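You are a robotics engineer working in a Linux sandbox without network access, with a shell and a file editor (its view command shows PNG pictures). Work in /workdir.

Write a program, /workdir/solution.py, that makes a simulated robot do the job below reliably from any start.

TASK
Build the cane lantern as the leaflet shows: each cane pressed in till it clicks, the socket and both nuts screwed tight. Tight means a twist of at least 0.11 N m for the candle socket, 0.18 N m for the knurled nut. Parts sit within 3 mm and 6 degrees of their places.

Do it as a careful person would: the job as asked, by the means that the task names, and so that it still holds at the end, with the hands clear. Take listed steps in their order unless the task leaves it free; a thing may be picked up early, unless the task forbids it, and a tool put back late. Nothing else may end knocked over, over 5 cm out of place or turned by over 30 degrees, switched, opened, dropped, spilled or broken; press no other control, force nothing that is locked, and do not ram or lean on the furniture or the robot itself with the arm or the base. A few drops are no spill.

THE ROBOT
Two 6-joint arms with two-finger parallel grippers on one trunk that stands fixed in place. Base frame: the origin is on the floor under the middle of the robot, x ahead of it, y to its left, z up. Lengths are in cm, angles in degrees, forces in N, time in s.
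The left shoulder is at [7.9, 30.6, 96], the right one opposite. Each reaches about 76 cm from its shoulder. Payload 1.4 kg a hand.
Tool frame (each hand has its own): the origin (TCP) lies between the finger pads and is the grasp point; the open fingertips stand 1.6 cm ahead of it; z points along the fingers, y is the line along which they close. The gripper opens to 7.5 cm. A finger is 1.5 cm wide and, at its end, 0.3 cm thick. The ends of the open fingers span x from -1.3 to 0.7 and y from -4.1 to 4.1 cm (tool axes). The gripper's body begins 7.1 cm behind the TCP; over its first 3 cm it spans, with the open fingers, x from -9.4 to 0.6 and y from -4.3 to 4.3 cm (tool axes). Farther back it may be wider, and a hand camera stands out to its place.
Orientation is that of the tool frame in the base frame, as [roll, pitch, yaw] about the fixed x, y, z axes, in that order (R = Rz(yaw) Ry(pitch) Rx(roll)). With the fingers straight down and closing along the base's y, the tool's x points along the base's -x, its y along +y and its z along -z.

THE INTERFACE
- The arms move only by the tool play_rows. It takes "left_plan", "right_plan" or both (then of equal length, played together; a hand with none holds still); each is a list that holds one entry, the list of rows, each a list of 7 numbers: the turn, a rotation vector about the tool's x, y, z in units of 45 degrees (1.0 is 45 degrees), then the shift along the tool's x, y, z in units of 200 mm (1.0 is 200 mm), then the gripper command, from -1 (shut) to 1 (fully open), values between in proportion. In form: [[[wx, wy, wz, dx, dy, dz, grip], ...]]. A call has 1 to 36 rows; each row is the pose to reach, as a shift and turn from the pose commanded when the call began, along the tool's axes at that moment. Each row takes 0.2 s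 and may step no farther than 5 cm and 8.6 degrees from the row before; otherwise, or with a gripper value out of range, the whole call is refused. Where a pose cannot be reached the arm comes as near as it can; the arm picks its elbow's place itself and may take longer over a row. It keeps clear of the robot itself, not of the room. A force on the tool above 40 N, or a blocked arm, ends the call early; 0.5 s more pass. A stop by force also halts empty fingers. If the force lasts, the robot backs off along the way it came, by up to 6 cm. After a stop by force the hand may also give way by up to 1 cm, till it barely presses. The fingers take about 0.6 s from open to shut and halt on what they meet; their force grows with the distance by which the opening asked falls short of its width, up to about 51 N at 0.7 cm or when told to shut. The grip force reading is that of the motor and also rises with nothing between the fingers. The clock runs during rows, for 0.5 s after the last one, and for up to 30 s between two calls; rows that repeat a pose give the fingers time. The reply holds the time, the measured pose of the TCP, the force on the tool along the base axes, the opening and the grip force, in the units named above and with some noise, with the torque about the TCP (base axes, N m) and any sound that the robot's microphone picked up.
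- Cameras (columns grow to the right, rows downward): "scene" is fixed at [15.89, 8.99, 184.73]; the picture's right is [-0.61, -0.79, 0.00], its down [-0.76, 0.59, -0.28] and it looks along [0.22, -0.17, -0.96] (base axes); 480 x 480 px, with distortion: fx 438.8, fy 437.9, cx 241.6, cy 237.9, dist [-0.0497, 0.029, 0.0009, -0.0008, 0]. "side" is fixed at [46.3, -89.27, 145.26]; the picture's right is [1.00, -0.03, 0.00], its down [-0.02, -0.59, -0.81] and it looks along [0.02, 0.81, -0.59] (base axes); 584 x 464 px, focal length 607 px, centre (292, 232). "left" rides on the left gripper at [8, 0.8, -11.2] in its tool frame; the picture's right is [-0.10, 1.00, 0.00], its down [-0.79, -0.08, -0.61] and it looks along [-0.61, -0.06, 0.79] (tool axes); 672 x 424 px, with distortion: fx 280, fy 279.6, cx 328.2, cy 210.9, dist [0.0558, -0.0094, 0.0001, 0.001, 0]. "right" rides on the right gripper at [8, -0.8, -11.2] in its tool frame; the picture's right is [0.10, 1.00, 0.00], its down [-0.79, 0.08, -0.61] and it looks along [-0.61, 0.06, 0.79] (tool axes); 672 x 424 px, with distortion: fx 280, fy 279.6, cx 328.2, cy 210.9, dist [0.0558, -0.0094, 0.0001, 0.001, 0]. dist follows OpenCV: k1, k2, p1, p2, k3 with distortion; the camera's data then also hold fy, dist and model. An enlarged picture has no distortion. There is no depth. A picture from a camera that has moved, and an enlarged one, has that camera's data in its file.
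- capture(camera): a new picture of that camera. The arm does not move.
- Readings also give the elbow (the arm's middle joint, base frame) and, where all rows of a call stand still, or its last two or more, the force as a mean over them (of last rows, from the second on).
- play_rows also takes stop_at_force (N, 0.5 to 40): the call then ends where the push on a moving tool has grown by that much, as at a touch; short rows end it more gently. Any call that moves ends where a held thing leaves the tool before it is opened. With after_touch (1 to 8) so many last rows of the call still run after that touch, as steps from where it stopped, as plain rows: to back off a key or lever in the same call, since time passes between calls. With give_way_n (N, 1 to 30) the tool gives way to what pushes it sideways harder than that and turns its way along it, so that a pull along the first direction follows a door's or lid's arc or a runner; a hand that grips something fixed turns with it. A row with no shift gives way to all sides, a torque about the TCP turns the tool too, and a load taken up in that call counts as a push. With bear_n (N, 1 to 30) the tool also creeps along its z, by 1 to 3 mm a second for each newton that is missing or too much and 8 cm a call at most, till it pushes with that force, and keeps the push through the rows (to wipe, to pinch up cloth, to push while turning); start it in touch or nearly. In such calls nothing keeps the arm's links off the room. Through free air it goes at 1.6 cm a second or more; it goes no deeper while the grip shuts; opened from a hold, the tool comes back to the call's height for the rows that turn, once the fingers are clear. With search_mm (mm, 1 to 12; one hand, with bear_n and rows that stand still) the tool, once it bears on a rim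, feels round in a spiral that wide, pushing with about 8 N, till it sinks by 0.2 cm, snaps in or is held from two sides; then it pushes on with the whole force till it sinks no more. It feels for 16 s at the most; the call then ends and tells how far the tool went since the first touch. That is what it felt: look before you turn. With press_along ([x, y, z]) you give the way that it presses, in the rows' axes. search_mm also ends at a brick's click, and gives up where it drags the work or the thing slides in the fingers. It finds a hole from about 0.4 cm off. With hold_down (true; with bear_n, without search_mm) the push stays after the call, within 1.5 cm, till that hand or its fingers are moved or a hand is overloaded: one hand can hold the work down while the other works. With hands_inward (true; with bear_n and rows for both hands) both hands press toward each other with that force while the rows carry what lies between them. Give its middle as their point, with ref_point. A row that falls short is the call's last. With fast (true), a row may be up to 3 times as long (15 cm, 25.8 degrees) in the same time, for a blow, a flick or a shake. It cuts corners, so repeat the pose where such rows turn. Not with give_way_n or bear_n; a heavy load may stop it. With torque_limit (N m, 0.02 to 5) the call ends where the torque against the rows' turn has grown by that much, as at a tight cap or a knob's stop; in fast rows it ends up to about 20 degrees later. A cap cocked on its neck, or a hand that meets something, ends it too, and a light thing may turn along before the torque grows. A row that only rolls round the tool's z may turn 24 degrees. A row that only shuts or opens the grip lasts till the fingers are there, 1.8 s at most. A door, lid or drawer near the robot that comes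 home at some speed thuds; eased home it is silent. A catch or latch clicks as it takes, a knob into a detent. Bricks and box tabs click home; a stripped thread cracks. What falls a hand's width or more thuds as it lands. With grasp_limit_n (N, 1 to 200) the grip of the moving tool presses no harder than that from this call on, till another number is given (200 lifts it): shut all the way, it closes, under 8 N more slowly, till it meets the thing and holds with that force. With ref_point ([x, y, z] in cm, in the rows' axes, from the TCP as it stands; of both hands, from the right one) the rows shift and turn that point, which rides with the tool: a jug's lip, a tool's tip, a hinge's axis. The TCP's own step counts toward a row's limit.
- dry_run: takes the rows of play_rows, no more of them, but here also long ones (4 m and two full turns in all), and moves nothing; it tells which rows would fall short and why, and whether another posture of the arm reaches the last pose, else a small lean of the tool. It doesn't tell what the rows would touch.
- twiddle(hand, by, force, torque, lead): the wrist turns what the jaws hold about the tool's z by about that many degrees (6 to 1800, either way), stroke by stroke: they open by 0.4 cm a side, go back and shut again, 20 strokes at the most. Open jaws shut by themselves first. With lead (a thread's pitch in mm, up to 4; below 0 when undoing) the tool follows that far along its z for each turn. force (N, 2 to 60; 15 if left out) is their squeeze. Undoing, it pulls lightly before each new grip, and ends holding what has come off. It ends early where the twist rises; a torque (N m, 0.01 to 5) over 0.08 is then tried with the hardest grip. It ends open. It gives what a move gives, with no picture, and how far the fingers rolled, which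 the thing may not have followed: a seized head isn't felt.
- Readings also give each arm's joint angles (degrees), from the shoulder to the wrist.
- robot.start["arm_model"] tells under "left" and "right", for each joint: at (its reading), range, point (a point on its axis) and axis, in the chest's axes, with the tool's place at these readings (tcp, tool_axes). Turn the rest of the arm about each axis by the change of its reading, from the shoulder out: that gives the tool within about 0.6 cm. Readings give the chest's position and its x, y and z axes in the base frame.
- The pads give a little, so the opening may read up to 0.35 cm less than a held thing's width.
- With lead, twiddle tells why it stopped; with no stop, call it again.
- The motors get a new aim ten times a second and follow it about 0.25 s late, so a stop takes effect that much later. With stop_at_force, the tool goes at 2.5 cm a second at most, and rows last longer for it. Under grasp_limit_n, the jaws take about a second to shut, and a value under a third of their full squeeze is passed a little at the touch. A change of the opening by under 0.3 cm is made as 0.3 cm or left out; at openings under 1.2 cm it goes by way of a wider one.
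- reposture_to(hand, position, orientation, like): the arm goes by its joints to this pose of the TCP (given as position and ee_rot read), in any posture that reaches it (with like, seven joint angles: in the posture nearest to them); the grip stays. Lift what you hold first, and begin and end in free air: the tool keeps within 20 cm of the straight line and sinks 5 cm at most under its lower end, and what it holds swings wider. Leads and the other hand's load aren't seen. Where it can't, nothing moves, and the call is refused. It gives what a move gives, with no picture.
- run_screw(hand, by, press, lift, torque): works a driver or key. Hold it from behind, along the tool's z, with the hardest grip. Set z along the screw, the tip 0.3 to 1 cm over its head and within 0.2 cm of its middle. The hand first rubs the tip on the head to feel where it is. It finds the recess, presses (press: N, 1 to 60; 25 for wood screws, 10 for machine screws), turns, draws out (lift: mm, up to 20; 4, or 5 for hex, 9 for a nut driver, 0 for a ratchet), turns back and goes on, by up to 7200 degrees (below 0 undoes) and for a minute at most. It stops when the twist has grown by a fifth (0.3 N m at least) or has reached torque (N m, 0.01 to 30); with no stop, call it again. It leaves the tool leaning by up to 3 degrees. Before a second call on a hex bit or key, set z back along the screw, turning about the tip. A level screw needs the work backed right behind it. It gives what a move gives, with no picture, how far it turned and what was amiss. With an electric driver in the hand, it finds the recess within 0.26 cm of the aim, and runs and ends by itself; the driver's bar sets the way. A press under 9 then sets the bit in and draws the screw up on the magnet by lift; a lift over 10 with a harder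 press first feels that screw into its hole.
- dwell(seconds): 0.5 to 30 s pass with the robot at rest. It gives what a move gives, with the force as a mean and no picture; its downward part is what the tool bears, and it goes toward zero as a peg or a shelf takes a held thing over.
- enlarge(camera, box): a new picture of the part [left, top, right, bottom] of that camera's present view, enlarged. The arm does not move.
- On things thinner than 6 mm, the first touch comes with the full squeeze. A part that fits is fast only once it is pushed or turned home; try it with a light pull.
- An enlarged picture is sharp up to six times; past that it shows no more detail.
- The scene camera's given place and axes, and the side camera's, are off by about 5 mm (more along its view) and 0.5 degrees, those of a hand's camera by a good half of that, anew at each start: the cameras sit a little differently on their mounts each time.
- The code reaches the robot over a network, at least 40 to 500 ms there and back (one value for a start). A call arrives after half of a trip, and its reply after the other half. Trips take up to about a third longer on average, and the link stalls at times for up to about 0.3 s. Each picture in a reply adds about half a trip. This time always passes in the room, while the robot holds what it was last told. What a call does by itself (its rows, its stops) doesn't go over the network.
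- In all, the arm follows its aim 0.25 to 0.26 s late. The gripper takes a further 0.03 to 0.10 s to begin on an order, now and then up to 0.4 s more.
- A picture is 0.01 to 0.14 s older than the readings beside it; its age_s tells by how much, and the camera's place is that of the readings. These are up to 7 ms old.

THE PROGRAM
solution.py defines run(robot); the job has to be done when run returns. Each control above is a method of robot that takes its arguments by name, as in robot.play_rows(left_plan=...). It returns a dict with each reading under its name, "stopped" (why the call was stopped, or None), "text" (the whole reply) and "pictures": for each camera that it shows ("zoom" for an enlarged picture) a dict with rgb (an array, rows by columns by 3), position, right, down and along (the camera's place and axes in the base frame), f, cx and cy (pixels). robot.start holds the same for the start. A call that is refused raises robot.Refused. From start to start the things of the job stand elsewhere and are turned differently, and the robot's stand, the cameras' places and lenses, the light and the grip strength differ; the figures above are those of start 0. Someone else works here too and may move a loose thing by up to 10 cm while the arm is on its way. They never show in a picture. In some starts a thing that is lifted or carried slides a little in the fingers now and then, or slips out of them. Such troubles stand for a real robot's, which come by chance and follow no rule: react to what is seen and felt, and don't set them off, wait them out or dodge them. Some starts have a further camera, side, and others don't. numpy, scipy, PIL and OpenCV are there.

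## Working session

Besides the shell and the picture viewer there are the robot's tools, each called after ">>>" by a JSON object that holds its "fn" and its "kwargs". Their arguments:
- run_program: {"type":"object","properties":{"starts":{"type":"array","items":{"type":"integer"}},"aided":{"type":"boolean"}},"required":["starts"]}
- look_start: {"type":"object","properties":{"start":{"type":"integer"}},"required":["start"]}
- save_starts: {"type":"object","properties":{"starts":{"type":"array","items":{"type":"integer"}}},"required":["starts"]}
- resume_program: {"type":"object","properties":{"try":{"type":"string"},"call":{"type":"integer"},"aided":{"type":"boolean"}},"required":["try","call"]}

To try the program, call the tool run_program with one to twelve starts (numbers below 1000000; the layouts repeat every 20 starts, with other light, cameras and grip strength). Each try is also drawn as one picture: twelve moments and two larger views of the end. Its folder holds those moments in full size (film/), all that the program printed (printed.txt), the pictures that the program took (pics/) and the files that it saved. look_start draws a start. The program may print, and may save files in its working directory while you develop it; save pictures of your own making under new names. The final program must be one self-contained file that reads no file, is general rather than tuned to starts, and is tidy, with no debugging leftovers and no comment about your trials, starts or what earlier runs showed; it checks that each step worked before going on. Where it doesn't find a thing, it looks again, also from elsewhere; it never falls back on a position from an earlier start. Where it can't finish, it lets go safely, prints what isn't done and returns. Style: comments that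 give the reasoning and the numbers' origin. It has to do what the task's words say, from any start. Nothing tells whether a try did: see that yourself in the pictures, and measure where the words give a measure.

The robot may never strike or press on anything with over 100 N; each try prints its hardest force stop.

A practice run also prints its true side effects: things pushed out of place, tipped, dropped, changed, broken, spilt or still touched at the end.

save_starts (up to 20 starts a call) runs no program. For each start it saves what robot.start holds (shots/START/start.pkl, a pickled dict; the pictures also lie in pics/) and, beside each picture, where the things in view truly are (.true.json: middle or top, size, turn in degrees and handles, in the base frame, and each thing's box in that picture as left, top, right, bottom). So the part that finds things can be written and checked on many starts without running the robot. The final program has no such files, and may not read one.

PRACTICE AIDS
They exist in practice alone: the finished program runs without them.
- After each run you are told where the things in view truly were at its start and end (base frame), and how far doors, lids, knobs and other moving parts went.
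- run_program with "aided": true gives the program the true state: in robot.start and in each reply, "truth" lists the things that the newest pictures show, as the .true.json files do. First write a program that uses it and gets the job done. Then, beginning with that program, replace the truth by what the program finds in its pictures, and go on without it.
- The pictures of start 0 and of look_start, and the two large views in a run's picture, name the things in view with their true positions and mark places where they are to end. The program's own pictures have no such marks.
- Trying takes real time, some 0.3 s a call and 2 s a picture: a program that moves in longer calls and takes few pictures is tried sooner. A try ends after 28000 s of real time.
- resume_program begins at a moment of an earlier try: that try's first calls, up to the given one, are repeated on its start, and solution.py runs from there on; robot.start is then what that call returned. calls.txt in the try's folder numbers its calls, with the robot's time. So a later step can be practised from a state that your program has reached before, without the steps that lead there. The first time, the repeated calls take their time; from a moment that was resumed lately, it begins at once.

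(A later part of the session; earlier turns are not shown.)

```bash
cd /workdir; cat src/g_bench.py
```

```text
# ---------------------------------------------------------------- what stands where

LARGE = ('foot', 'left rack', 'right rack')
LOOSE = ('socket', 'candle', 'glass', 'ring', 'nut 1', 'nut 2')

# How far a thing may differ from where it was noted, as three shifts and three turns.
ANYWHERE = [2, 2, 2, 6, 6, 6]  # seen by an arm that is not calibrated yet
ON_TABLE = [1.5, 1.5, 0.3, 0.3, 0.3, 3]
IN_HAND = [0.2, 0.12, 0.15, 0.7, 2, 1]  # in the tool's axes: the pads leave it free mainly in x and about y
SLID = [0.6, 0.12, 0.6, 0.7, 8, 1]


def clearance(points, barrels):
    """The least distance from points to barrels (x, y, radius, bottom, top), each taken down to the table."""
    if len(barrels) == 0:
        return np.inf
    aside = flat_distance(points[:, None], barrels[:, :3]) - barrels[:, 2]
    above = points[:, 2:] - barrels[:, 4]
    return (np.hypot(aside.clip(0), above.clip(0)) + np.maximum(aside, above).clip(max=0)).min()


def hidden(eye, points, barrels):
    """The share of points that barrels hide from eye."""
    return np.any([ray_hits(eye, points, barrel, 0) < 1 for barrel in barrels], 0).mean()


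def beyond(eye, points, height):
    """Where the rays from eye through points come down to a height."""
    return eye + (points - eye) * (eye[2] - height) / np.maximum(eye[2] - points[:, 2:], 0.1)


def levelled(T, height):
    return upright(np.r_[T[:2, 3], height], bearing(T[:3, 0]))


class Calibration:
    """Least squares over sightings of level plates, for the arms' offsets and camera seats and the plates' poses."""

    # How large each unknown may be.  Per arm: four terms for each joint's offset (the robot's description gives
    # 2 to 6 degrees in all), then the seat's shifts and turns.  Per plate: x, y and yaw.  Last, the table.
    ARM_SPREAD = np.r_[[0.6, 1.2, 1.2, 2.5, 2, 3.5], [0.7] * 6, [0.5] * 6, [0.4] * 6, [0.3] * 3, [0.35] * 3]
    SPREAD = np.r_[ARM_SPREAD, ARM_SPREAD, [1, 1, 10] * 2, 0.3]

    def __init__(self, arms, plates):
        self.arms, self.surveyed, self.plates = arms, plates, dict(plates)
        self.sightings = []
        self.x = np.zeros(len(self.SPREAD))

    def count(self, arm):
        return sum(sighting[0] is arm for sighting in self.sightings)

    def add(self, arm, name, seen):
        self.sightings.append((arm, name, arm.q, arm.read, seen))
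        for _ in range(4):
            normal, pull = np.diag(self.SPREAD ** -2), -self.x / self.SPREAD ** 2
            for sighting in self.sightings:
                miss, slopes = self.linearised(*sighting)
                weighted = slopes.T / np.sqrt(1 + miss @ miss / 20)  # a stray sighting counts for less
                normal, pull = normal + weighted @ slopes, pull + weighted @ miss
            self.x += np.linalg.solve(normal, pull)
            for each, own in zip(self.arms, self.x[:60].reshape(2, 30)):
                each.offset_terms = own[:24].reshape(4, 6).copy()
                each.seat = each.stated_seat @ frame(own[24:27], rot(own[27:]))
            for plate, (x, y, yaw) in zip(self.surveyed, self.x[60:66].reshape(2, 3)):
                self.plates[plate] = nudged(self.surveyed[plate], np.array([x, y, self.x[66], 0, 0, yaw]))

    def discord(self):
        """The mean square of the sightings' misses, in units of their noise."""
        return np.mean([np.sum(self.linearised(*sighting)[0] ** 2) for sighting in self.sightings])

    def linearised(self, arm, name, q, read, seen):
        """A sighting's miss and its slopes, in units of its noise: 0.2 degrees, and what that makes at its range."""
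        tool = arm.as_true(read, q)
        camera = tool @ arm.seat
        plate = camera @ seen

        def at_plate(twists, origin):
            return np.vstack([twists[:3] + np.radians(np.cross(twists[3:].T, plate[:3, 3] - origin)).T, twists[3:]])

        joints = at_plate(arm.forward(q + arm.offsets(q))[1], tool[:3, 3])
        slopes = np.zeros((6, len(self.x)))
        own, its = 30 * self.arms.index(arm), 60 + 3 * list(self.surveyed).index(name)
        slopes[:, own:own + 24] = np.tile(joints, 4) * arm.offset_basis(q).ravel()
        slopes[:, own + 24:own + 30] = at_plate(np.kron(np.eye(2), camera[:3, :3]), camera[:3, 3])
        slopes[[0, 1, 5, 2], [its, its + 1, its + 2, 66]] = -1
        noise = np.repeat([np.radians(0.2) * np.linalg.norm(seen[:3, 3]), 0.2], 3)
        return gap_to(plate, self.plates[name]) / noise, slopes / noise[:, None]


class Bench:
    """The table and the things on it."""

    def __init__(self, robot, arms):
        self.robot, self.arms = robot, arms
        self.table = 74.0  # a table's usual height; calibrate() measures it
        self.shapes = {name: SHAPES[kind_of(name)] for name in LOOSE}
        self.shapes.update({'foot': FOOT, 'left rack': FULL_RACK, 'right rack': FULL_RACK})  # these change with the work
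        self.poses = {}
        self.others = []
        self.top_view = None
        self.scene_error = np.zeros(3)

    def scene_views(self):
        whole = View(self.robot.capture(camera='scene')['pictures']['scene'])
        corners = np.array([[0, 0, 0], [0, 33, 0], [33, 0, 0], [33, 33, 0]])
        boxes = [whole.box_round(corners + [x, y, self.table]) for x in (20, 53) for y in (-66, -33, 0, 33)]
        return [whole] + [View(self.robot.enlarge(camera='scene', box=box)['pictures']['zoom']) for box in boxes if box]

    def read_off(self, views, names, error, others=()):
        """Find the named things in pictures from one place.  Large ones come first, so as to rule them out."""
        top, shift = TopView(views, self.table, [arm.shoulder for arm in self.arms]), np.r_[error, 0, 0, 0]
        top.claim(Shape(screens=[(x, y, radius, 0, top.LEVEL, NOTHING) for x, y, radius, *_ in others]), upright(self.table * UP))
        for name in set(self.poses) - set(names):
            top.claim(self.shapes[name], nudged(self.poses[name], shift))
        large = {'left rack': lambda: top.rack(1), 'right rack': lambda: top.rack(-1),
                 'foot': lambda: top.foot(self.shapes['foot']), 'ring': top.ring}
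        small = {'socket': lambda: top.brass_disc(SOCKET, 1.0), 'nut': lambda: top.brass_disc(NUT, 0.8),
                 'candle': top.candle, 'glass': top.glass, 'cane': top.cane,
                 FALLEN + 'glass': lambda: top.fallen(top.tint()[0], 0.006, SHAPES[FALLEN + 'glass']),
                 FALLEN + 'cane': lambda: top.fallen(top.stray_wood(), 0.35, SHAPES[FALLEN + 'cane'])}
        found = {name: finder() for name, finder in large.items() if name in names}
        top.leave_out_leaflets()
        found.update({name: finder() for kind, finder in small.items() for name in names if kind_of(name) == kind})
        return top, {name: nudged(T, -shift) for name, T in found.items() if T is not None}

    def survey(self, names):
        """Find things with the scene camera, and those that it does not show with the hands' cameras."""
        for arm in self.arms:
            self.park(arm)
        self.top_view, found = self.read_off(self.scene_views(), names, self.scene_error)
        self.others = self.top_view.other_things()
        missing = [name for name in names if name not in found]
        for name, pose in found.items():
            self.note_found(name, pose)
        for (reach, swing), arm in product(((26, 35), (38, 10), (38, 50), (26, -15)), self.arms):
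            if missing:
                heading = -swing * arm.outward
                self.travel(arm, hand_pose(np.r_[(arm.shoulder + reach * toward(heading))[:2], self.table + 22], heading, 10))
                missing = self.scout(arm, missing)
        if missing:
            raise Lost(missing[0])

    def seek(self, name):
        """Find a part that may have fallen over.  Returns the name under which it is noted, or None."""
        for arm in self.arms:
            self.park(arm)
        views, guesses, seen = self.scene_views(), (name, FALLEN + name), []
        for guess in guesses:
            self.poses.pop(guess, None)
            self.shapes[guess] = SHAPES[kind_of(guess)]
        for guess in guesses:
            self.poses.update(self.read_off(views, [guess], self.scene_error, self.others)[1])
            if guess in self.poses:
                with suppress(Lost):
                    seen.append((self.look_out(guess, 0.65), guess, self.poses[guess]))
                del self.poses[guess]
        if not seen:
            return None
        _, guess, self.poses[guess] = max(seen, key=lambda sighting: sighting[0])
        return guess

    def note_found(self, name, pose):
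        if name == 'foot' and name in self.poses:  # from above, the foot looks the same after half a turn
            turn = bearing(pose[:3, 0]) - bearing(self.poses[name][:3, 0])
            pose = pose @ upright(0, wrapped(turn, 180) - turn)
        self.poses[name] = pose

    def scout(self, arm, names):
        """Search a hand camera's whole picture; what it seems to show is checked.  Returns the names still missing."""
        missing = list(names)
        for name, pose in self.read_off([arm.look()], names, np.zeros(3))[1].items():
            known = dict(self.poses)
            try:
                self.note_found(name, pose)
                self.spot(arm, name, 3.0, 0.7)
                missing.remove(name)
            except Lost:
                self.poses = known
        return missing

    def barrels(self, without=(), near=None):
        """All that a hand has to keep clear of."""
        rows = list(self.others)
        for name, pose in self.poses.items():
            if name not in without:
                for x, y, radius, low, high, _ in self.shapes[name].barrels + self.shapes[name].screens:
                    rows.append((*carried(pose, [x, y, 0])[:2], radius, pose[2, 3] + low, pose[2, 3] + high + 0.2))
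        rows = np.array(rows).reshape(-1, 5)
        return rows if near is None else rows[flat_distance(rows[:, :3], near) - rows[:, 2] < 22]

    @contextmanager
    def leaving_out(self, names):
        """For planning as if these things had been taken away."""
        poses, self.poses = self.poses, {name: pose for name, pose in self.poses.items() if name not in names}
        yield
        self.poses = poses

    # Getting about

    def headroom(self):
        return self.barrels()[:, 4].max(initial=self.table + POST_TOP) - self.table + 2

    def climb(self, arm, pose, room, bulk=None):
        """The way up from a pose till hand and load are room above the table."""
        return arm.way_up(pose, max(self.table + room - carried(pose, arm.bulk() if bulk is None else bulk)[:, 2].min(), 0))

    def travel(self, arm, goal, opening=None):
        """Up, across on the level and down to goal.  An empty hand passes above everything; a load goes as low
        as it can, so that it would not fall far; on the way the soft arm may dip by 1.5 cm."""
        for other in self.arms:
            if other is not arm:
                self.park(other)
        barrels, headroom, bulk = self.barrels(), self.headroom(), arm.bulk()
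        least = max(carried(T, bulk)[:, 2].min() for T in (arm.pose, goal)) - self.table
        for room in np.r_[np.arange(least, headroom, 1.5) if arm.load else [], headroom]:
            up, down = self.climb(arm, arm.pose, room), self.climb(arm, goal, room)[::-1]
            if all(clearance(carried(T, bulk), barrels) > 2.3 for T in up[-1:] + arm.sweep(up[-1], down[0], 8)):
                break
        arm.move(*up, up[-1], down[0], speed=12 if arm.load else 18, opening=opening)  # a pause keeps the corner sharp
        if not np.allclose(down[0], goal):
            arm.move(*down[1:], goal, speed=10)

    def park(self, arm):
        """Out to the side, where the arm hides nothing of the table and leaves the other one room."""
        swing = 70 * arm.outward
        goal = hand_pose(np.r_[(arm.shoulder + 27 * toward(swing))[:2], arm.shoulder[2] + 2], swing, 10)
        if flat_distance(arm.pose[:3, 3], goal[:3, 3]) > 4:
            arm.move(*self.climb(arm, arm.pose, self.headroom()), goal, speed=20)

    def nearest_arm(self, point):
        return min(self.arms, key=lambda arm: flat_distance(arm.shoulder, point))

    # Seeing

    def spot(self, arm, name, reach, least=0.55):
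        """Look at a thing, which may be reach cm off, and note where it stands.  Returns the fit's support."""
        guess = levelled(self.poses[name], self.table)
        view = arm.look(carried(guess, self.shapes[name].hull(reach + 0.5)))
        fit = self.best_fit(arm, name, view, guess, ON_TABLE, reach, least)
        self.poses[name] = fit.pose
        return fit.support

    def glance(self, arm, name, reach):
        """Spot a thing that was seen a moment ago, unless too little of it shows from here."""
        view, pose = arm.view_from(arm.pose, arm.width), self.poses[name]
        points = outline(self.as_seen(arm, name, pose), carried(inv(pose), view.pose[:3, 3]))[0]
        if view.clear(carried(pose, points)).sum() > 4 * self.shapes[name].radius + 12:
            self.spot(arm, name, reach)

    def as_seen(self, arm, name, pose):
        """A thing's shape with all that may hide it from the camera.  A held ring can be looked through."""
        shape = self.shapes[name] + self.screens_round(pose, [name])
        if not arm.load:
            return shape
        return shape + (RING_WALL if arm.name == 'ring' else arm.load).at(carried(inv(pose) @ arm.pose, arm.held[:3, 3])).as_screen()

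    def best_fit(self, arm, name, view, guess, spread, reach, least):
        """A thing's fit.  If the first is poor, a narrow search follows, since the built lantern's many edges can
        lead a wide one astray.  Other turns of foot and ring are tried only in a free view from afar."""
        shape, fits, afar = self.as_seen(arm, name, guess), [], reach > 2 and not arm.load
        turns = {'foot': (-8, 8, -16, 16), 'ring': (-8.6, 8.6)}.get(name, ()) if afar else ()
        for yaw, width in [(0, reach), (0, 0.6), (0, 0.3)] + [(yaw, reach) for yaw in turns]:
            fit = Fit(view, shape, guess @ upright(0, yaw), spread, width)
            fits.append(Fit(view, shape, fit.pose, spread, 0.3) if spread is ANYWHERE else fit)
            if fits[-1].support > 0.82:
                break
        fit = max(fits, key=lambda f: f.support)
        if name == 'foot' and afar:  # only the posts tell one station from the next
            turned = [fit.pose @ upright(0, STATION_ANGLES[k]) for k in (0, 1, -1, 2, -2, 3, -3)]
            brass = [sampled(view.tones, view.project(carried(T, POST_ENDS)))[..., GREEN].mean() for T in turned]
            other = Fit(view, shape, turned[np.argmax(brass)], spread, 0.3) if max(brass) > brass[0] + 0.05 else fit
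            fit = other if other.support > fit.support - 0.03 else fit
        if fit.support < least:
            raise Lost(name)
        return fit

    def screens_round(self, pose, without=(), material=NOTHING):
        """What stands round an upright pose, as screens in its frame.  Of a part's own material, they blank its
        outline from behind as well."""
        return Shape(screens=[(*carried(inv(pose), [x, y, pose[2, 3]])[:2], r, low - pose[2, 3], high - pose[2, 3], material)
                              for x, y, r, low, high in self.barrels(without, near=pose[:3, 3])])

    def stand_off(self, arm, near, marker):
        """A pose of the hand on its way to this one, with the load low over the table and seen against it, and
        with the marker in view but far enough off to be safe if it has been moved."""
        barrels, bulk, rim = self.barrels(near=near[:3, 3]), arm.bulk(), carried(arm.held, arm.load.hull(0.4, 5))
        wanted = carried(self.poses[marker], self.shapes[marker].hull(0)[::3])
        lowest, centre = carried(near, bulk)[:, 2].min() - self.table, (near @ arm.held)[:3, 3]
        shifts = np.array([[x, y, room - lowest] for x, y, room in product(range(-24, 25, 3), range(-24, 25, 3), (3, 7, 12))])
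        costs = (flat_distance(shifts, 0) + flat_distance(near[:3, 3] + shifts, arm.pose[:3, 3]) / 2 + 2 * (shifts[:, 2] + lowest)) / 80
        costs += (arm.load.radius + 5 - flat_distance((centre + shifts)[:, None], wanted).min(1)).clip(0) / 10
        best = (np.inf, near)
        for cost, shift in sorted(zip(costs, shifts), key=lambda option: option[0]):
            if cost > best[0]:
                break
            pose = frame(near[:3, 3] + shift, near[:3, :3])
            eye, below = carried(pose, arm.seat[:3, 3]), np.r_[(centre + shift)[:2], self.table]
            behind = beyond(eye, carried(pose, rim), self.table)
            for points in (behind, below + 5 * toward(np.arange(0, 360, 30))):
                cost += 1 - self.top_view.bare(points + self.scene_error).mean()
            if cost < best[0] and clearance(carried(pose, bulk), barrels) > 2.4:
                cost += hidden(eye, behind, barrels) + hidden(eye, wanted, arm.load.at(centre + shift).barrels) / 2
                cost += (1 - arm.view_from(pose, arm.width).clear(wanted).mean()) / 2
                if cost < best[0] and arm.slack(pose) > 3:
                    best = (cost, pose)
        return best[1]

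    def look_out(self, name, least=0.55):
        """Find a thing from above everything.  It may be hidden from one side."""
        point, shape = self.poses[name][:3, 3], self.shapes[name]
        arm = self.nearest_arm(point)
        for pose in self.viewpoints(arm, point, shape, 2):
            self.travel(arm, pose)
            with suppress(Lost):
                return self.spot(arm, name, 2.5, least)
        raise Lost(name)

    def calibrate(self):
        """Have both arms look at foot and ring from many sides, which tells their errors and the table's height."""
        surveyed = {name: self.poses[name] for name in ('foot', 'ring')}
        calibration = Calibration(self.arms, surveyed)
        for arm in self.arms:
            for name in sorted(surveyed, key=lambda name: flat_distance(surveyed[name][:3, 3], arm.shoulder)):
                failures = 0
                for pose in self.viewpoints(arm, self.poses[name][:3, 3], RING, 7):
                    try:
                        self.travel(arm, pose)
                        self.sight(arm, name, calibration)
                    except Setback:
                        failures += 1
                        if failures > 2:
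                            raise
        if calibration.discord() > 12:
            raise Setback('foot or ring was moved while it was being looked at')
        self.table = self.poses['foot'][2, 3]
        error = np.mean([surveyed[name][:3, 3] - self.poses[name][:3, 3] for name in surveyed], 0)
        self.scene_error += error * [1, 1, 0]
        for name in set(self.poses) - set(surveyed):
            self.poses[name] = nudged(self.poses[name], np.r_[-error, 0, 0, 0])

    def sight(self, arm, name, calibration):
        guess, reach = self.poses[name], 4.5 if calibration.count(arm) < 4 else 2.5
        view = arm.look(carried(guess, self.shapes[name].hull(reach)))
        fit = self.best_fit(arm, name, view, guess, ANYWHERE, reach, 0.7)
        calibration.add(arm, name, inv(view.pose) @ fit.pose)
        self.poses.update(calibration.plates)

    def viewpoints(self, arm, point, shape, count):
        """Poses above everything with a shape at point in plain view: the nearest, then the most unlike postures."""
        rim, options = point + (shape.radius + 0.2) * toward(np.arange(0, 360, 30)), []
        swing, level = bearing(point - arm.shoulder), self.table + self.headroom() + 1
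        barrels = [b for b in self.barrels(near=point) if flat_distance(b[:3], point) > max(b[2], shape.radius)]
        for roll, lean, back, higher in product((0, -35, 35, -70, 70), (0, 12, 25, 40), (-4, 2, 8, 14, 20, 26), (0, 8)):
            pose = hand_pose(point - back * toward(swing + roll / 2), swing + roll, lean)
            pose = raised(pose, level + higher - carried(pose, hand_points(FULL_OPENING))[:, 2].min())
            view = arm.view_from(pose, arm.opening)
            pixels, eye = view.project(rim), view.pose[:3, 3]
            steep = flat_distance(eye, point) < (1.2 if shape.holes else 2) * (eye[2] - point[2])  # or holes close up
            if steep and view.shows(pixels, 25).all() and view.covered(pixels).mean() < 0.3 and arm.slack(pose) > 3:
                options.append((np.linalg.norm(eye - point) + 12 * hidden(eye, rim, barrels), arm.solve(pose)[0], pose))
        options.sort(key=lambda option: option[0])
        options = [option for option in options if option[0] < options[0][0] + 12]
        chosen = options[:1]
        while len(chosen) < min(count, len(options)):
            chosen.append(max(options, key=lambda o: min(np.linalg.norm((o[1] - c[1]) * [1, 1, 1, 1, 1, 0.5]) for c in chosen)))
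        return [pose for _, _, pose in sorted(chosen, key=lambda c: (c is not chosen[0], c[1][5]))]
```

```bash
cd /workdir; cat src/h_hands.py
```

```text
# ---------------------------------------------------------------- choosing how to hold a part

LEANS = (0, 10, 20, 30, 38, 45, 50, 53, 55, 57, 60, 66, 72)  # leaning forward reaches farther, but sees and steers less well
Plan = namedtuple('Plan', 'cost arm take put angle')  # take and put are poses of the hand; angle is a stroke from put


class Planner:
    """Weighs the ways in which a hand can get at a part: by reach, room and a free line of sight."""

    def __init__(self, bench):
        self.bench = bench

    def cost(self, arm, hand, opening, barrels, rise, spare):
        """What it costs to have the hand at this pose and to come and go by way of the pose rise above it, with
        some reach to spare."""
        pinch = carried(hand, PINCH)
        roll = wrapped(heading_of(hand) - bearing(pinch - arm.shoulder))
        if abs(roll) > 112:
            return np.inf
        slack = arm.slack(hand)
        farthest = nudged(hand, np.r_[rise * UP + spare * toward(bearing(pinch - arm.shoulder)), 0, 0, 0])
        if slack < 0 or arm.slack(farthest) < 0:
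            return np.inf
        points = np.vstack([hand_points(opening), hand_points(round(opening - 1.3, 1))])
        bulk = carried(hand, points)
        beside = barrels[flat_distance(barrels[:, :3], pinch) > barrels[:, 2]]
        around = beside[beside[:, 4] > bulk[:, 2].min()]
        way = [hand] + self.bench.climb(arm, raised(hand, rise), self.bench.headroom(), points)[:-1]
        room = min(min(clearance(carried(T, points), around) for T in way), bulk[points[:, 2] < -5, 2].min() - self.bench.table)
        if room < 0.2:
            return np.inf
        eye = carried(raised(hand, rise), arm.seat[:3, 3])
        below = pinch - np.linspace(0, min(pinch[2] - self.bench.table - 0.5, 6), 5)[:, None] * UP
        sight = hidden(eye, below, around) + hidden(eye, beyond(eye, below, self.bench.table), beside)
        return (max(0, 18 - slack) / 9) ** 2 + abs(roll) / 75 + 2 * max(0, 1.3 - room) ** 2 + sight

    def ways(self, arm, name, pose, hold, rise):
        """The costs and hand poses of one hold on a part at pose, for each turn at which the part looks the same."""
        grasp = grasp_of(name)
        here = name in self.bench.poses and flat_distance(self.bench.poses[name][:3, 3], pose[:3, 3]) < 0.1
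        barrels = self.bench.barrels([] if here else [name], near=pose[:3, 3])
        hands = [pose @ upright(0, yaw) @ hold for yaw in np.arange(0, 359, grasp.period or 7.5)]
        swing = bearing(pose[:3, 3] - arm.shoulder)
        hands.sort(key=lambda hand: wrapped(heading_of(hand) - swing))
        spare = 0 if here else 1  # feeling about for a seat takes the hand that much farther out
        return [(self.cost(arm, hand, grasp.opening, barrels, rise, spare), hand) for hand in hands]

    def best_way(self, *how):
        return *min(self.ways(*how), key=lambda way: way[0]), 0

    def stroke(self, worth, *how):
        """The best arc for screwing, clockwise from above: its cost, the hand at its start, and its angle.  An
        arc of `worth` degrees costs 1 for being no longer."""
        ways, best = self.ways(*how), (np.inf, None, 0)
        for first, last in product(range(len(ways)), repeat=2):
            if 5 <= first - last <= 18:
                angle = 7.5 * (first - last)
                cost = max(way[0] for way in ways[last:first + 1]) + worth / angle
                best = min(best, (cost, ways[first][1], angle), key=lambda arc: arc[0])
        return best

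    @staticmethod
    def holds(name, lean):
        """Hand poses in the part's frame, a little higher if the camera would otherwise come down on the table."""
        grasp = grasp_of(name)
        holds = [pinching(grasp.pinch + grasp.tip * UP, heading, lean) for heading in grasp.headings]
        return [raised(T, np.clip(0.3 - carried(T, hand_points(grasp.opening))[:, 2].min(), 0, 0.45)) for T in holds]

    def plan(self, name, start, end, leans=LEANS[:6], arms=None, worth=0):
        """The cheapest way to bring a part from one pose to another, or None.  It has to stay upright, so the
        hand leans alike at both.  With no start, only the end counts; with worth, a stroke follows there."""
        best, rise = Plan(np.inf, None, None, None, 0), rise_over(name)
        for lean, arm in product(leans, arms or self.bench.arms):
            for hold in self.holds(name, lean) if lean_cost(lean) < best.cost else ():
                take = (0, None) if start is None else self.best_way(arm, name, start, hold, rise)
                if take[0] + lean_cost(lean) < best.cost:
                    put = self.stroke(worth, arm, name, end, hold, rise) if worth else self.best_way(arm, name, end, hold, rise)
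                    best = min(best, Plan(take[0] + put[0] + lean_cost(lean), arm, take[1], *put[1:]), key=lambda p: p.cost)
        return best if best.arm else None

    def free_places(self, radius, without, gap):
        """Places on the table where a thing of this radius has a gap to all else."""
        top = self.bench.top_view
        inside = (top.distance_to(~top.top | ~top.likely) > radius + 1.5) & (np.abs(top.grid[..., 1]) < 50)
        places = top.along_ray(top.grid[::4, ::4][inside[::4, ::4]], 0) - self.bench.scene_error
        places[:, 2] = self.bench.table
        barrels = self.bench.barrels(without)
        return places[(flat_distance(places[:, None], barrels[:, :3]) - barrels[:, 2]).min(1) > radius + gap]


def lean_cost(lean):
    return (lean / 22) ** 2


def rise_over(name):
    """How far above its grip the hand has to be for the fingertips to clear the part."""
    return SHAPES[kind_of(name)].height - grasp_of(name).tip + 2


# ---------------------------------------------------------------- taking and putting

class Hands:
    """The motions that all steps are made of.  A hand pose that is planned on a thing goes along with it."""

    def __init__(self, bench):
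        self.bench = bench

    def approach(self, arm, name, marker, hand):
        """Hover over a part, look at the thing that marks its place, and come down with the fingers open."""
        bench, grasp, rise = self.bench, grasp_of(name), rise_over(name)
        planned = levelled(bench.poses[marker], bench.table)
        bench.travel(arm, raised(hand, rise), grasp.opening)
        bench.glance(arm, marker, 1.5)
        moved = bench.poses[marker] @ inv(planned) @ hand
        if flat_distance(moved[:3, 3], hand[:3, 3]) > 1.5:
            raise Setback('the %s has shifted, so its grasp is planned anew' % marker)
        hand = frame(moved[:3, 3], rot((heading_of(moved) - heading_of(hand)) * UP) @ hand[:3, :3]) @ frame([0, -arm.middle, 0])
        arm.move(raised(hand, rise), speed=3)
        arm.name = name
        for height in [h for h in (2.0, 1.0, 0.4) if h < rise]:
            arm.steer(raised(hand, height))
        arm.settle(hand, 0.2, 0.25)
        if grasp.tip == 0:  # so low a part is only caught with the fingertips on the table
            self.feel_down(arm, hand, 0, -1.2)
            arm.steer(arm.pose, learn=False)

    @staticmethod
    def has_hold(arm):
        return -0.5 < arm.width - grasp_of(arm.name).width < 0.3

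    def close_on(self, arm, pose):
        """Shut the fingers on a part at pose.  They draw it into their middle plane."""
        arm.grip(0, grasp_of(arm.name).force)
        if not self.has_hold(arm):
            raise Lost(arm.name)
        arm.origin, arm.held = (arm.pose, pose), inv(arm.pose) @ pose
        arm.held[1, 3] += arm.middle - self.pinch_in_hand(arm)[1]

    @staticmethod
    def pinch_in_hand(arm):
        grasp = grasp_of(arm.name)
        pinches = [carried(arm.held @ upright(0, yaw), grasp.pinch + grasp.tip * UP) for yaw in np.arange(0, 359, grasp.period or 360)]
        return min(pinches, key=lambda point: np.linalg.norm(point - PINCH))

    @staticmethod
    def lift(arm, shape, height):
        arm.load, arm.weight = shape, grasp_of(arm.name).weight
        arm.move(*arm.way_up(arm.pose, height), speed=4)

    def look_in_hand(self, arm):
        """Measure how the load sits in the fingers, with a wider search if it seems to have slid.  Only the part
        of its outline that has bare table behind it is trusted."""
        guess, about = arm.pose @ arm.held, arm.pose @ frame(PINCH)
        view = arm.look(carried(guess, arm.load.hull(1.5)))
        shape = arm.load + self.bench.screens_round(levelled(guess, guess[2, 3]), material=arm.load.barrels[0][5])
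        fit, wide = Fit(view, shape, guess, IN_HAND, 0.5, about), Fit(view, shape, guess, SLID, 1.5, about)
        if wide.support > max(fit.support + 0.1, 0.7):
            fit = wide
        if fit.support > 0.55:
            arm.held = inv(arm.pose) @ fit.pose
        if fit.support > 0.7 and not grasp_of(arm.name).period:
            arm.middle += 0.5 * (self.pinch_in_hand(arm)[1] - arm.middle)
        return fit.support

    @staticmethod
    def holding_at(arm, hand, place):
        """The pose nearest to hand that has the load stand at place, or at a turn of it that looks the same."""
        load, period = inv(place) @ hand @ arm.held, grasp_of(arm.name).period
        yaw = bearing((rot(np.degrees(np.cross(load[:3, 2], UP))) @ load[:3, :3])[:, 0])
        return place @ upright(0, yaw - wrapped(yaw, period) if period else yaw) @ inv(arm.held)

    def let_go(self, arm):
        arm.grip(grasp_of(arm.name).opening)
        name, arm.name, arm.load = arm.name, None, None
        arm.move(*arm.way_up(arm.pose, rise_over(name)), speed=5)

    def set_down(self, arm, hand, place):
        """Stand the load on the table, which may be half a centimetre from where it is thought to be."""
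        name, shape, goal = arm.name, arm.load, self.holding_at(arm, hand, place)
        self.bench.travel(arm, raised(goal, 1.8))
        self.look_in_hand(arm)
        goal = self.holding_at(arm, hand, place)
        arm.steer(raised(goal, 1.0))
        self.feel_down(arm, goal, 0.9, -1.0)
        arm.weight = 0.0
        arm.steer(raised(arm.pose, -0.1), learn=False)
        self.bench.poses[name], self.bench.shapes[name] = levelled(arm.pose @ arm.held, self.bench.table), shape
        self.let_go(arm)

    @staticmethod
    def height_over(arm, goal):
        return carried(arm.pose, arm.tip[:3, 3])[2] - carried(goal, arm.tip[:3, 3])[2]

    def feel_down(self, arm, goal, start, end):
        """Sink from start to end above goal, or till the tool no longer follows.  Returns the height reached."""
        for height in np.linspace(start, end, int(np.ceil((start - end) / 0.35)) + 1)[1:]:
            arm.steer(raised(goal, height), learn=False)
            if self.height_over(arm, goal) > height + 0.3:
                break
        return self.height_over(arm, goal)

    def aim(self, arm, marker, hand, seat):
        """The hand's pose for the load in its seat.  The camera rides with the load, so the arm's errors cancel out."""
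        self.bench.glance(arm, marker, 1.0)
        return self.holding_at(arm, hand, self.bench.poses[marker] @ frame(seat))

    def come_over(self, arm, marker, above):
        """Carry the load to a pose over its seat.  A cane goes in between its neighbours if it can, not over them."""
        bench = self.bench
        outside = nudged(above, np.r_[3.9 * toward(bearing((above @ arm.held - bench.poses[marker])[:3, 3])) + UP, 0, 0, 0])
        way = np.vstack([carried(T, arm.bulk()) for T in arm.line(outside, above, 4)])
        if kind_of(arm.name) == 'cane' and arm.slack(outside) > 3 and clearance(way, bench.barrels(near=above[:3, 3])) > 1:
            bench.travel(arm, outside)
            arm.move(above, speed=5)
        else:
            bench.travel(arm, above)

    def line_up(self, arm, marker, hand, seat, mouth, hover):
        """Bring the load to just over the mouth of its seat, with a look before and after the last descent."""
        self.come_over(arm, marker, raised(self.holding_at(arm, hand, self.bench.poses[marker] @ frame(seat)), hover))
        goal = self.aim(arm, marker, hand, seat)
        for height in [hover - 0.4] + ([mouth + 1.3] if hover > mouth + 2 else []) + [mouth + 0.8]:
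            arm.steer(raised(goal, height))
        return self.aim(arm, marker, hand, seat)

    def sink(self, arm, goal, start, rest):
        """Go down from start above goal, with a light push if the load stops short of rest.  Returns its height."""
        arm.settle(raised(goal, start))
        height = self.feel_down(arm, goal, start, -0.3)
        for force in (3, 5, 5, 5):
            if height < rest + 0.1:
                break
            arm.press(raised(goal, height - 0.1), force)
            before, height = height, self.height_over(arm, goal)
            if force == 5 and before - height < 0.1:
                break
        return height

    def sound_mouth(self, arm, goal, mouth):
        """Set the load down beside its seat's middle, on the mouth, to learn its true height in the hand.

        The picture tells its direction from the camera well, so it is corrected along that line.
        """
        beside = nudged(goal, np.r_[0.7 * toward(heading_of(goal) + 90), 0, 0, 0])
        arm.settle(raised(beside, mouth + 0.6), 0.15)
        arm.press(raised(beside, self.feel_down(arm, beside, mouth + 0.6, mouth - 0.8) - 0.1), 3)
        error, sight = self.height_over(arm, goal) - mouth, arm.held[:3, 3] - arm.seat[:3, 3]
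        arm.steer(raised(beside, mouth + error + 1.2), learn=False)
        arm.held = nudged(arm.held, np.r_[error * sight / -(goal[2, :3] @ sight), 0, 0, 0])

    @staticmethod
    def likeliest(fitting, misses):
        """Where a seat is most likely to lie (ahead, aside) from where the pictures put it, given the landings
        that missed it.  Pictures err most along the line of sight, and a thread takes only within a millimetre."""
        offsets = np.array(list(product(np.arange(-0.5, 0.7, 0.02), np.arange(-0.36, 0.37, 0.02))))
        odds = np.exp(-0.5 * np.sum(((offsets - [fitting.ahead, 0]) / [0.13, 0.09]) ** 2, 1))
        for miss in misses:
            odds *= 1 - 0.85 * np.exp(-(flat_distance(offsets, miss) / 0.09) ** 2)
        return offsets[np.argmax(odds)]

    def lower_into(self, arm, marker, hand, seat, fitting, hover):
        """Start the load in its seat, feeling about for it in small hops.  Returns the hand's pose for the load
        right home."""
        bench, depth, arm.heard = self.bench, fitting.mouth - fitting.rest, ''
        for _ in range(3):
            above = raised(self.holding_at(arm, hand, bench.poses[marker] @ frame(seat)), hover)
            bench.travel(arm, bench.stand_off(arm, above, marker))
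            self.look_in_hand(arm)
            bench.glance(arm, marker, 2.5)
            aim = self.line_up(arm, marker, hand, seat, fitting.mouth, hover)
            if depth < 0.5:  # too shallow to tell in from out by the pictures' heights
                self.sound_mouth(arm, aim, fitting.mouth)
                aim = self.holding_at(arm, hand, bench.poses[marker] @ frame(seat))
            axes, misses, drift = toward(heading_of(aim) + np.array([0, 90])), [], np.zeros(2)
            for _ in range(10):
                offset = self.likeliest(fitting, misses)
                goal = nudged(aim, np.r_[(offset - drift) @ axes, 0, 0, 0])
                if misses or depth < 0.5:
                    arm.steer(raised(goal, fitting.mouth + 0.7), learn=False)
                height = self.sink(arm, goal, fitting.mouth + 0.35, fitting.rest)
                if height < fitting.rest + min(0.5, depth / 2):
                    return nudged(aim, np.r_[offset @ axes, 0, 0, 0])
                misses.append(axes @ gap_to(aim @ arm.tip, arm.pose @ arm.tip)[:3])
                drift += 0.4 * (misses[-1] - offset)  # the last push tends to carry the load the same way each time
                arm.steer(raised(goal, fitting.mouth + 1.2), learn=False)
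            arm.move(raised(goal, hover), speed=3)
        raise Setback('the %s would not go in' % arm.name)

    @staticmethod
    def snap_in(arm, goal):
        """Press a cane home.  Its click comes at 13 to 18 N."""
        for force in (9, 13, 16, 19, 23, 28):
            if 'snap' not in arm.heard:
                arm.press(goal, force)
        arm.steer(goal, learn=False)
        return 'snap' in arm.heard

    @staticmethod
    def turn(arm, hand, first, last, press=0.0, **options):
        """Swing the hand clockwise, from first to last degrees past this pose, about the upright axis between its
        pads, and press down along it.  Returns whether the pads have kept to that axis; they stray by up to 0.45."""
        axis = frame(carried(hand, PINCH + [0, arm.middle, 0]))
        angles = np.linspace(first, last, int(np.ceil(abs(last - first) / 7.6)) + 1)
        rows = [arm.sprung(arm.as_read(axis @ upright(0, -angle) @ inv(axis) @ hand), -press * UP, PINCH) for angle in angles]
        played = arm.play(arm.line(arm.command, rows[0], 4) + rows[1:] + rows[-1:], **options)
        return (played or arm.met_twist) and flat_distance(carried(arm.pose, PINCH), axis[:3, 3]) < 0.65

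    def screw(self, arm, hand, angle, piece, idle):
        """One stroke, in pieces so that the lantern is not swung far once the part is down.  True if it is down.

        idle collects the twists read in free turns: they are the wrist's own friction.
        """
        for first in np.arange(0, angle, piece):
            if not self.turn(arm, hand, first, min(first + piece, angle), press=7, torque_limit=0.15):
                break
            if arm.met_twist or arm.twist > np.median(idle) + 0.1:
                return True
            idle.append(arm.twist)
        return False

    def pull_tight(self, arm, hand, twist):
        """Inch on till the twist read has reached the one given.  Returns the most that it reached.

        The foot alone would turn along at about 0.16 N m; pressed down with 12 N it holds three times that.
        """
        most = 0.0
        for first in np.arange(0, 37.5, 1.25):
            if most > twist or not self.turn(arm, hand, first, first + 1.25, press=12):
                break
            most = max(most, arm.twist)
        return most
```

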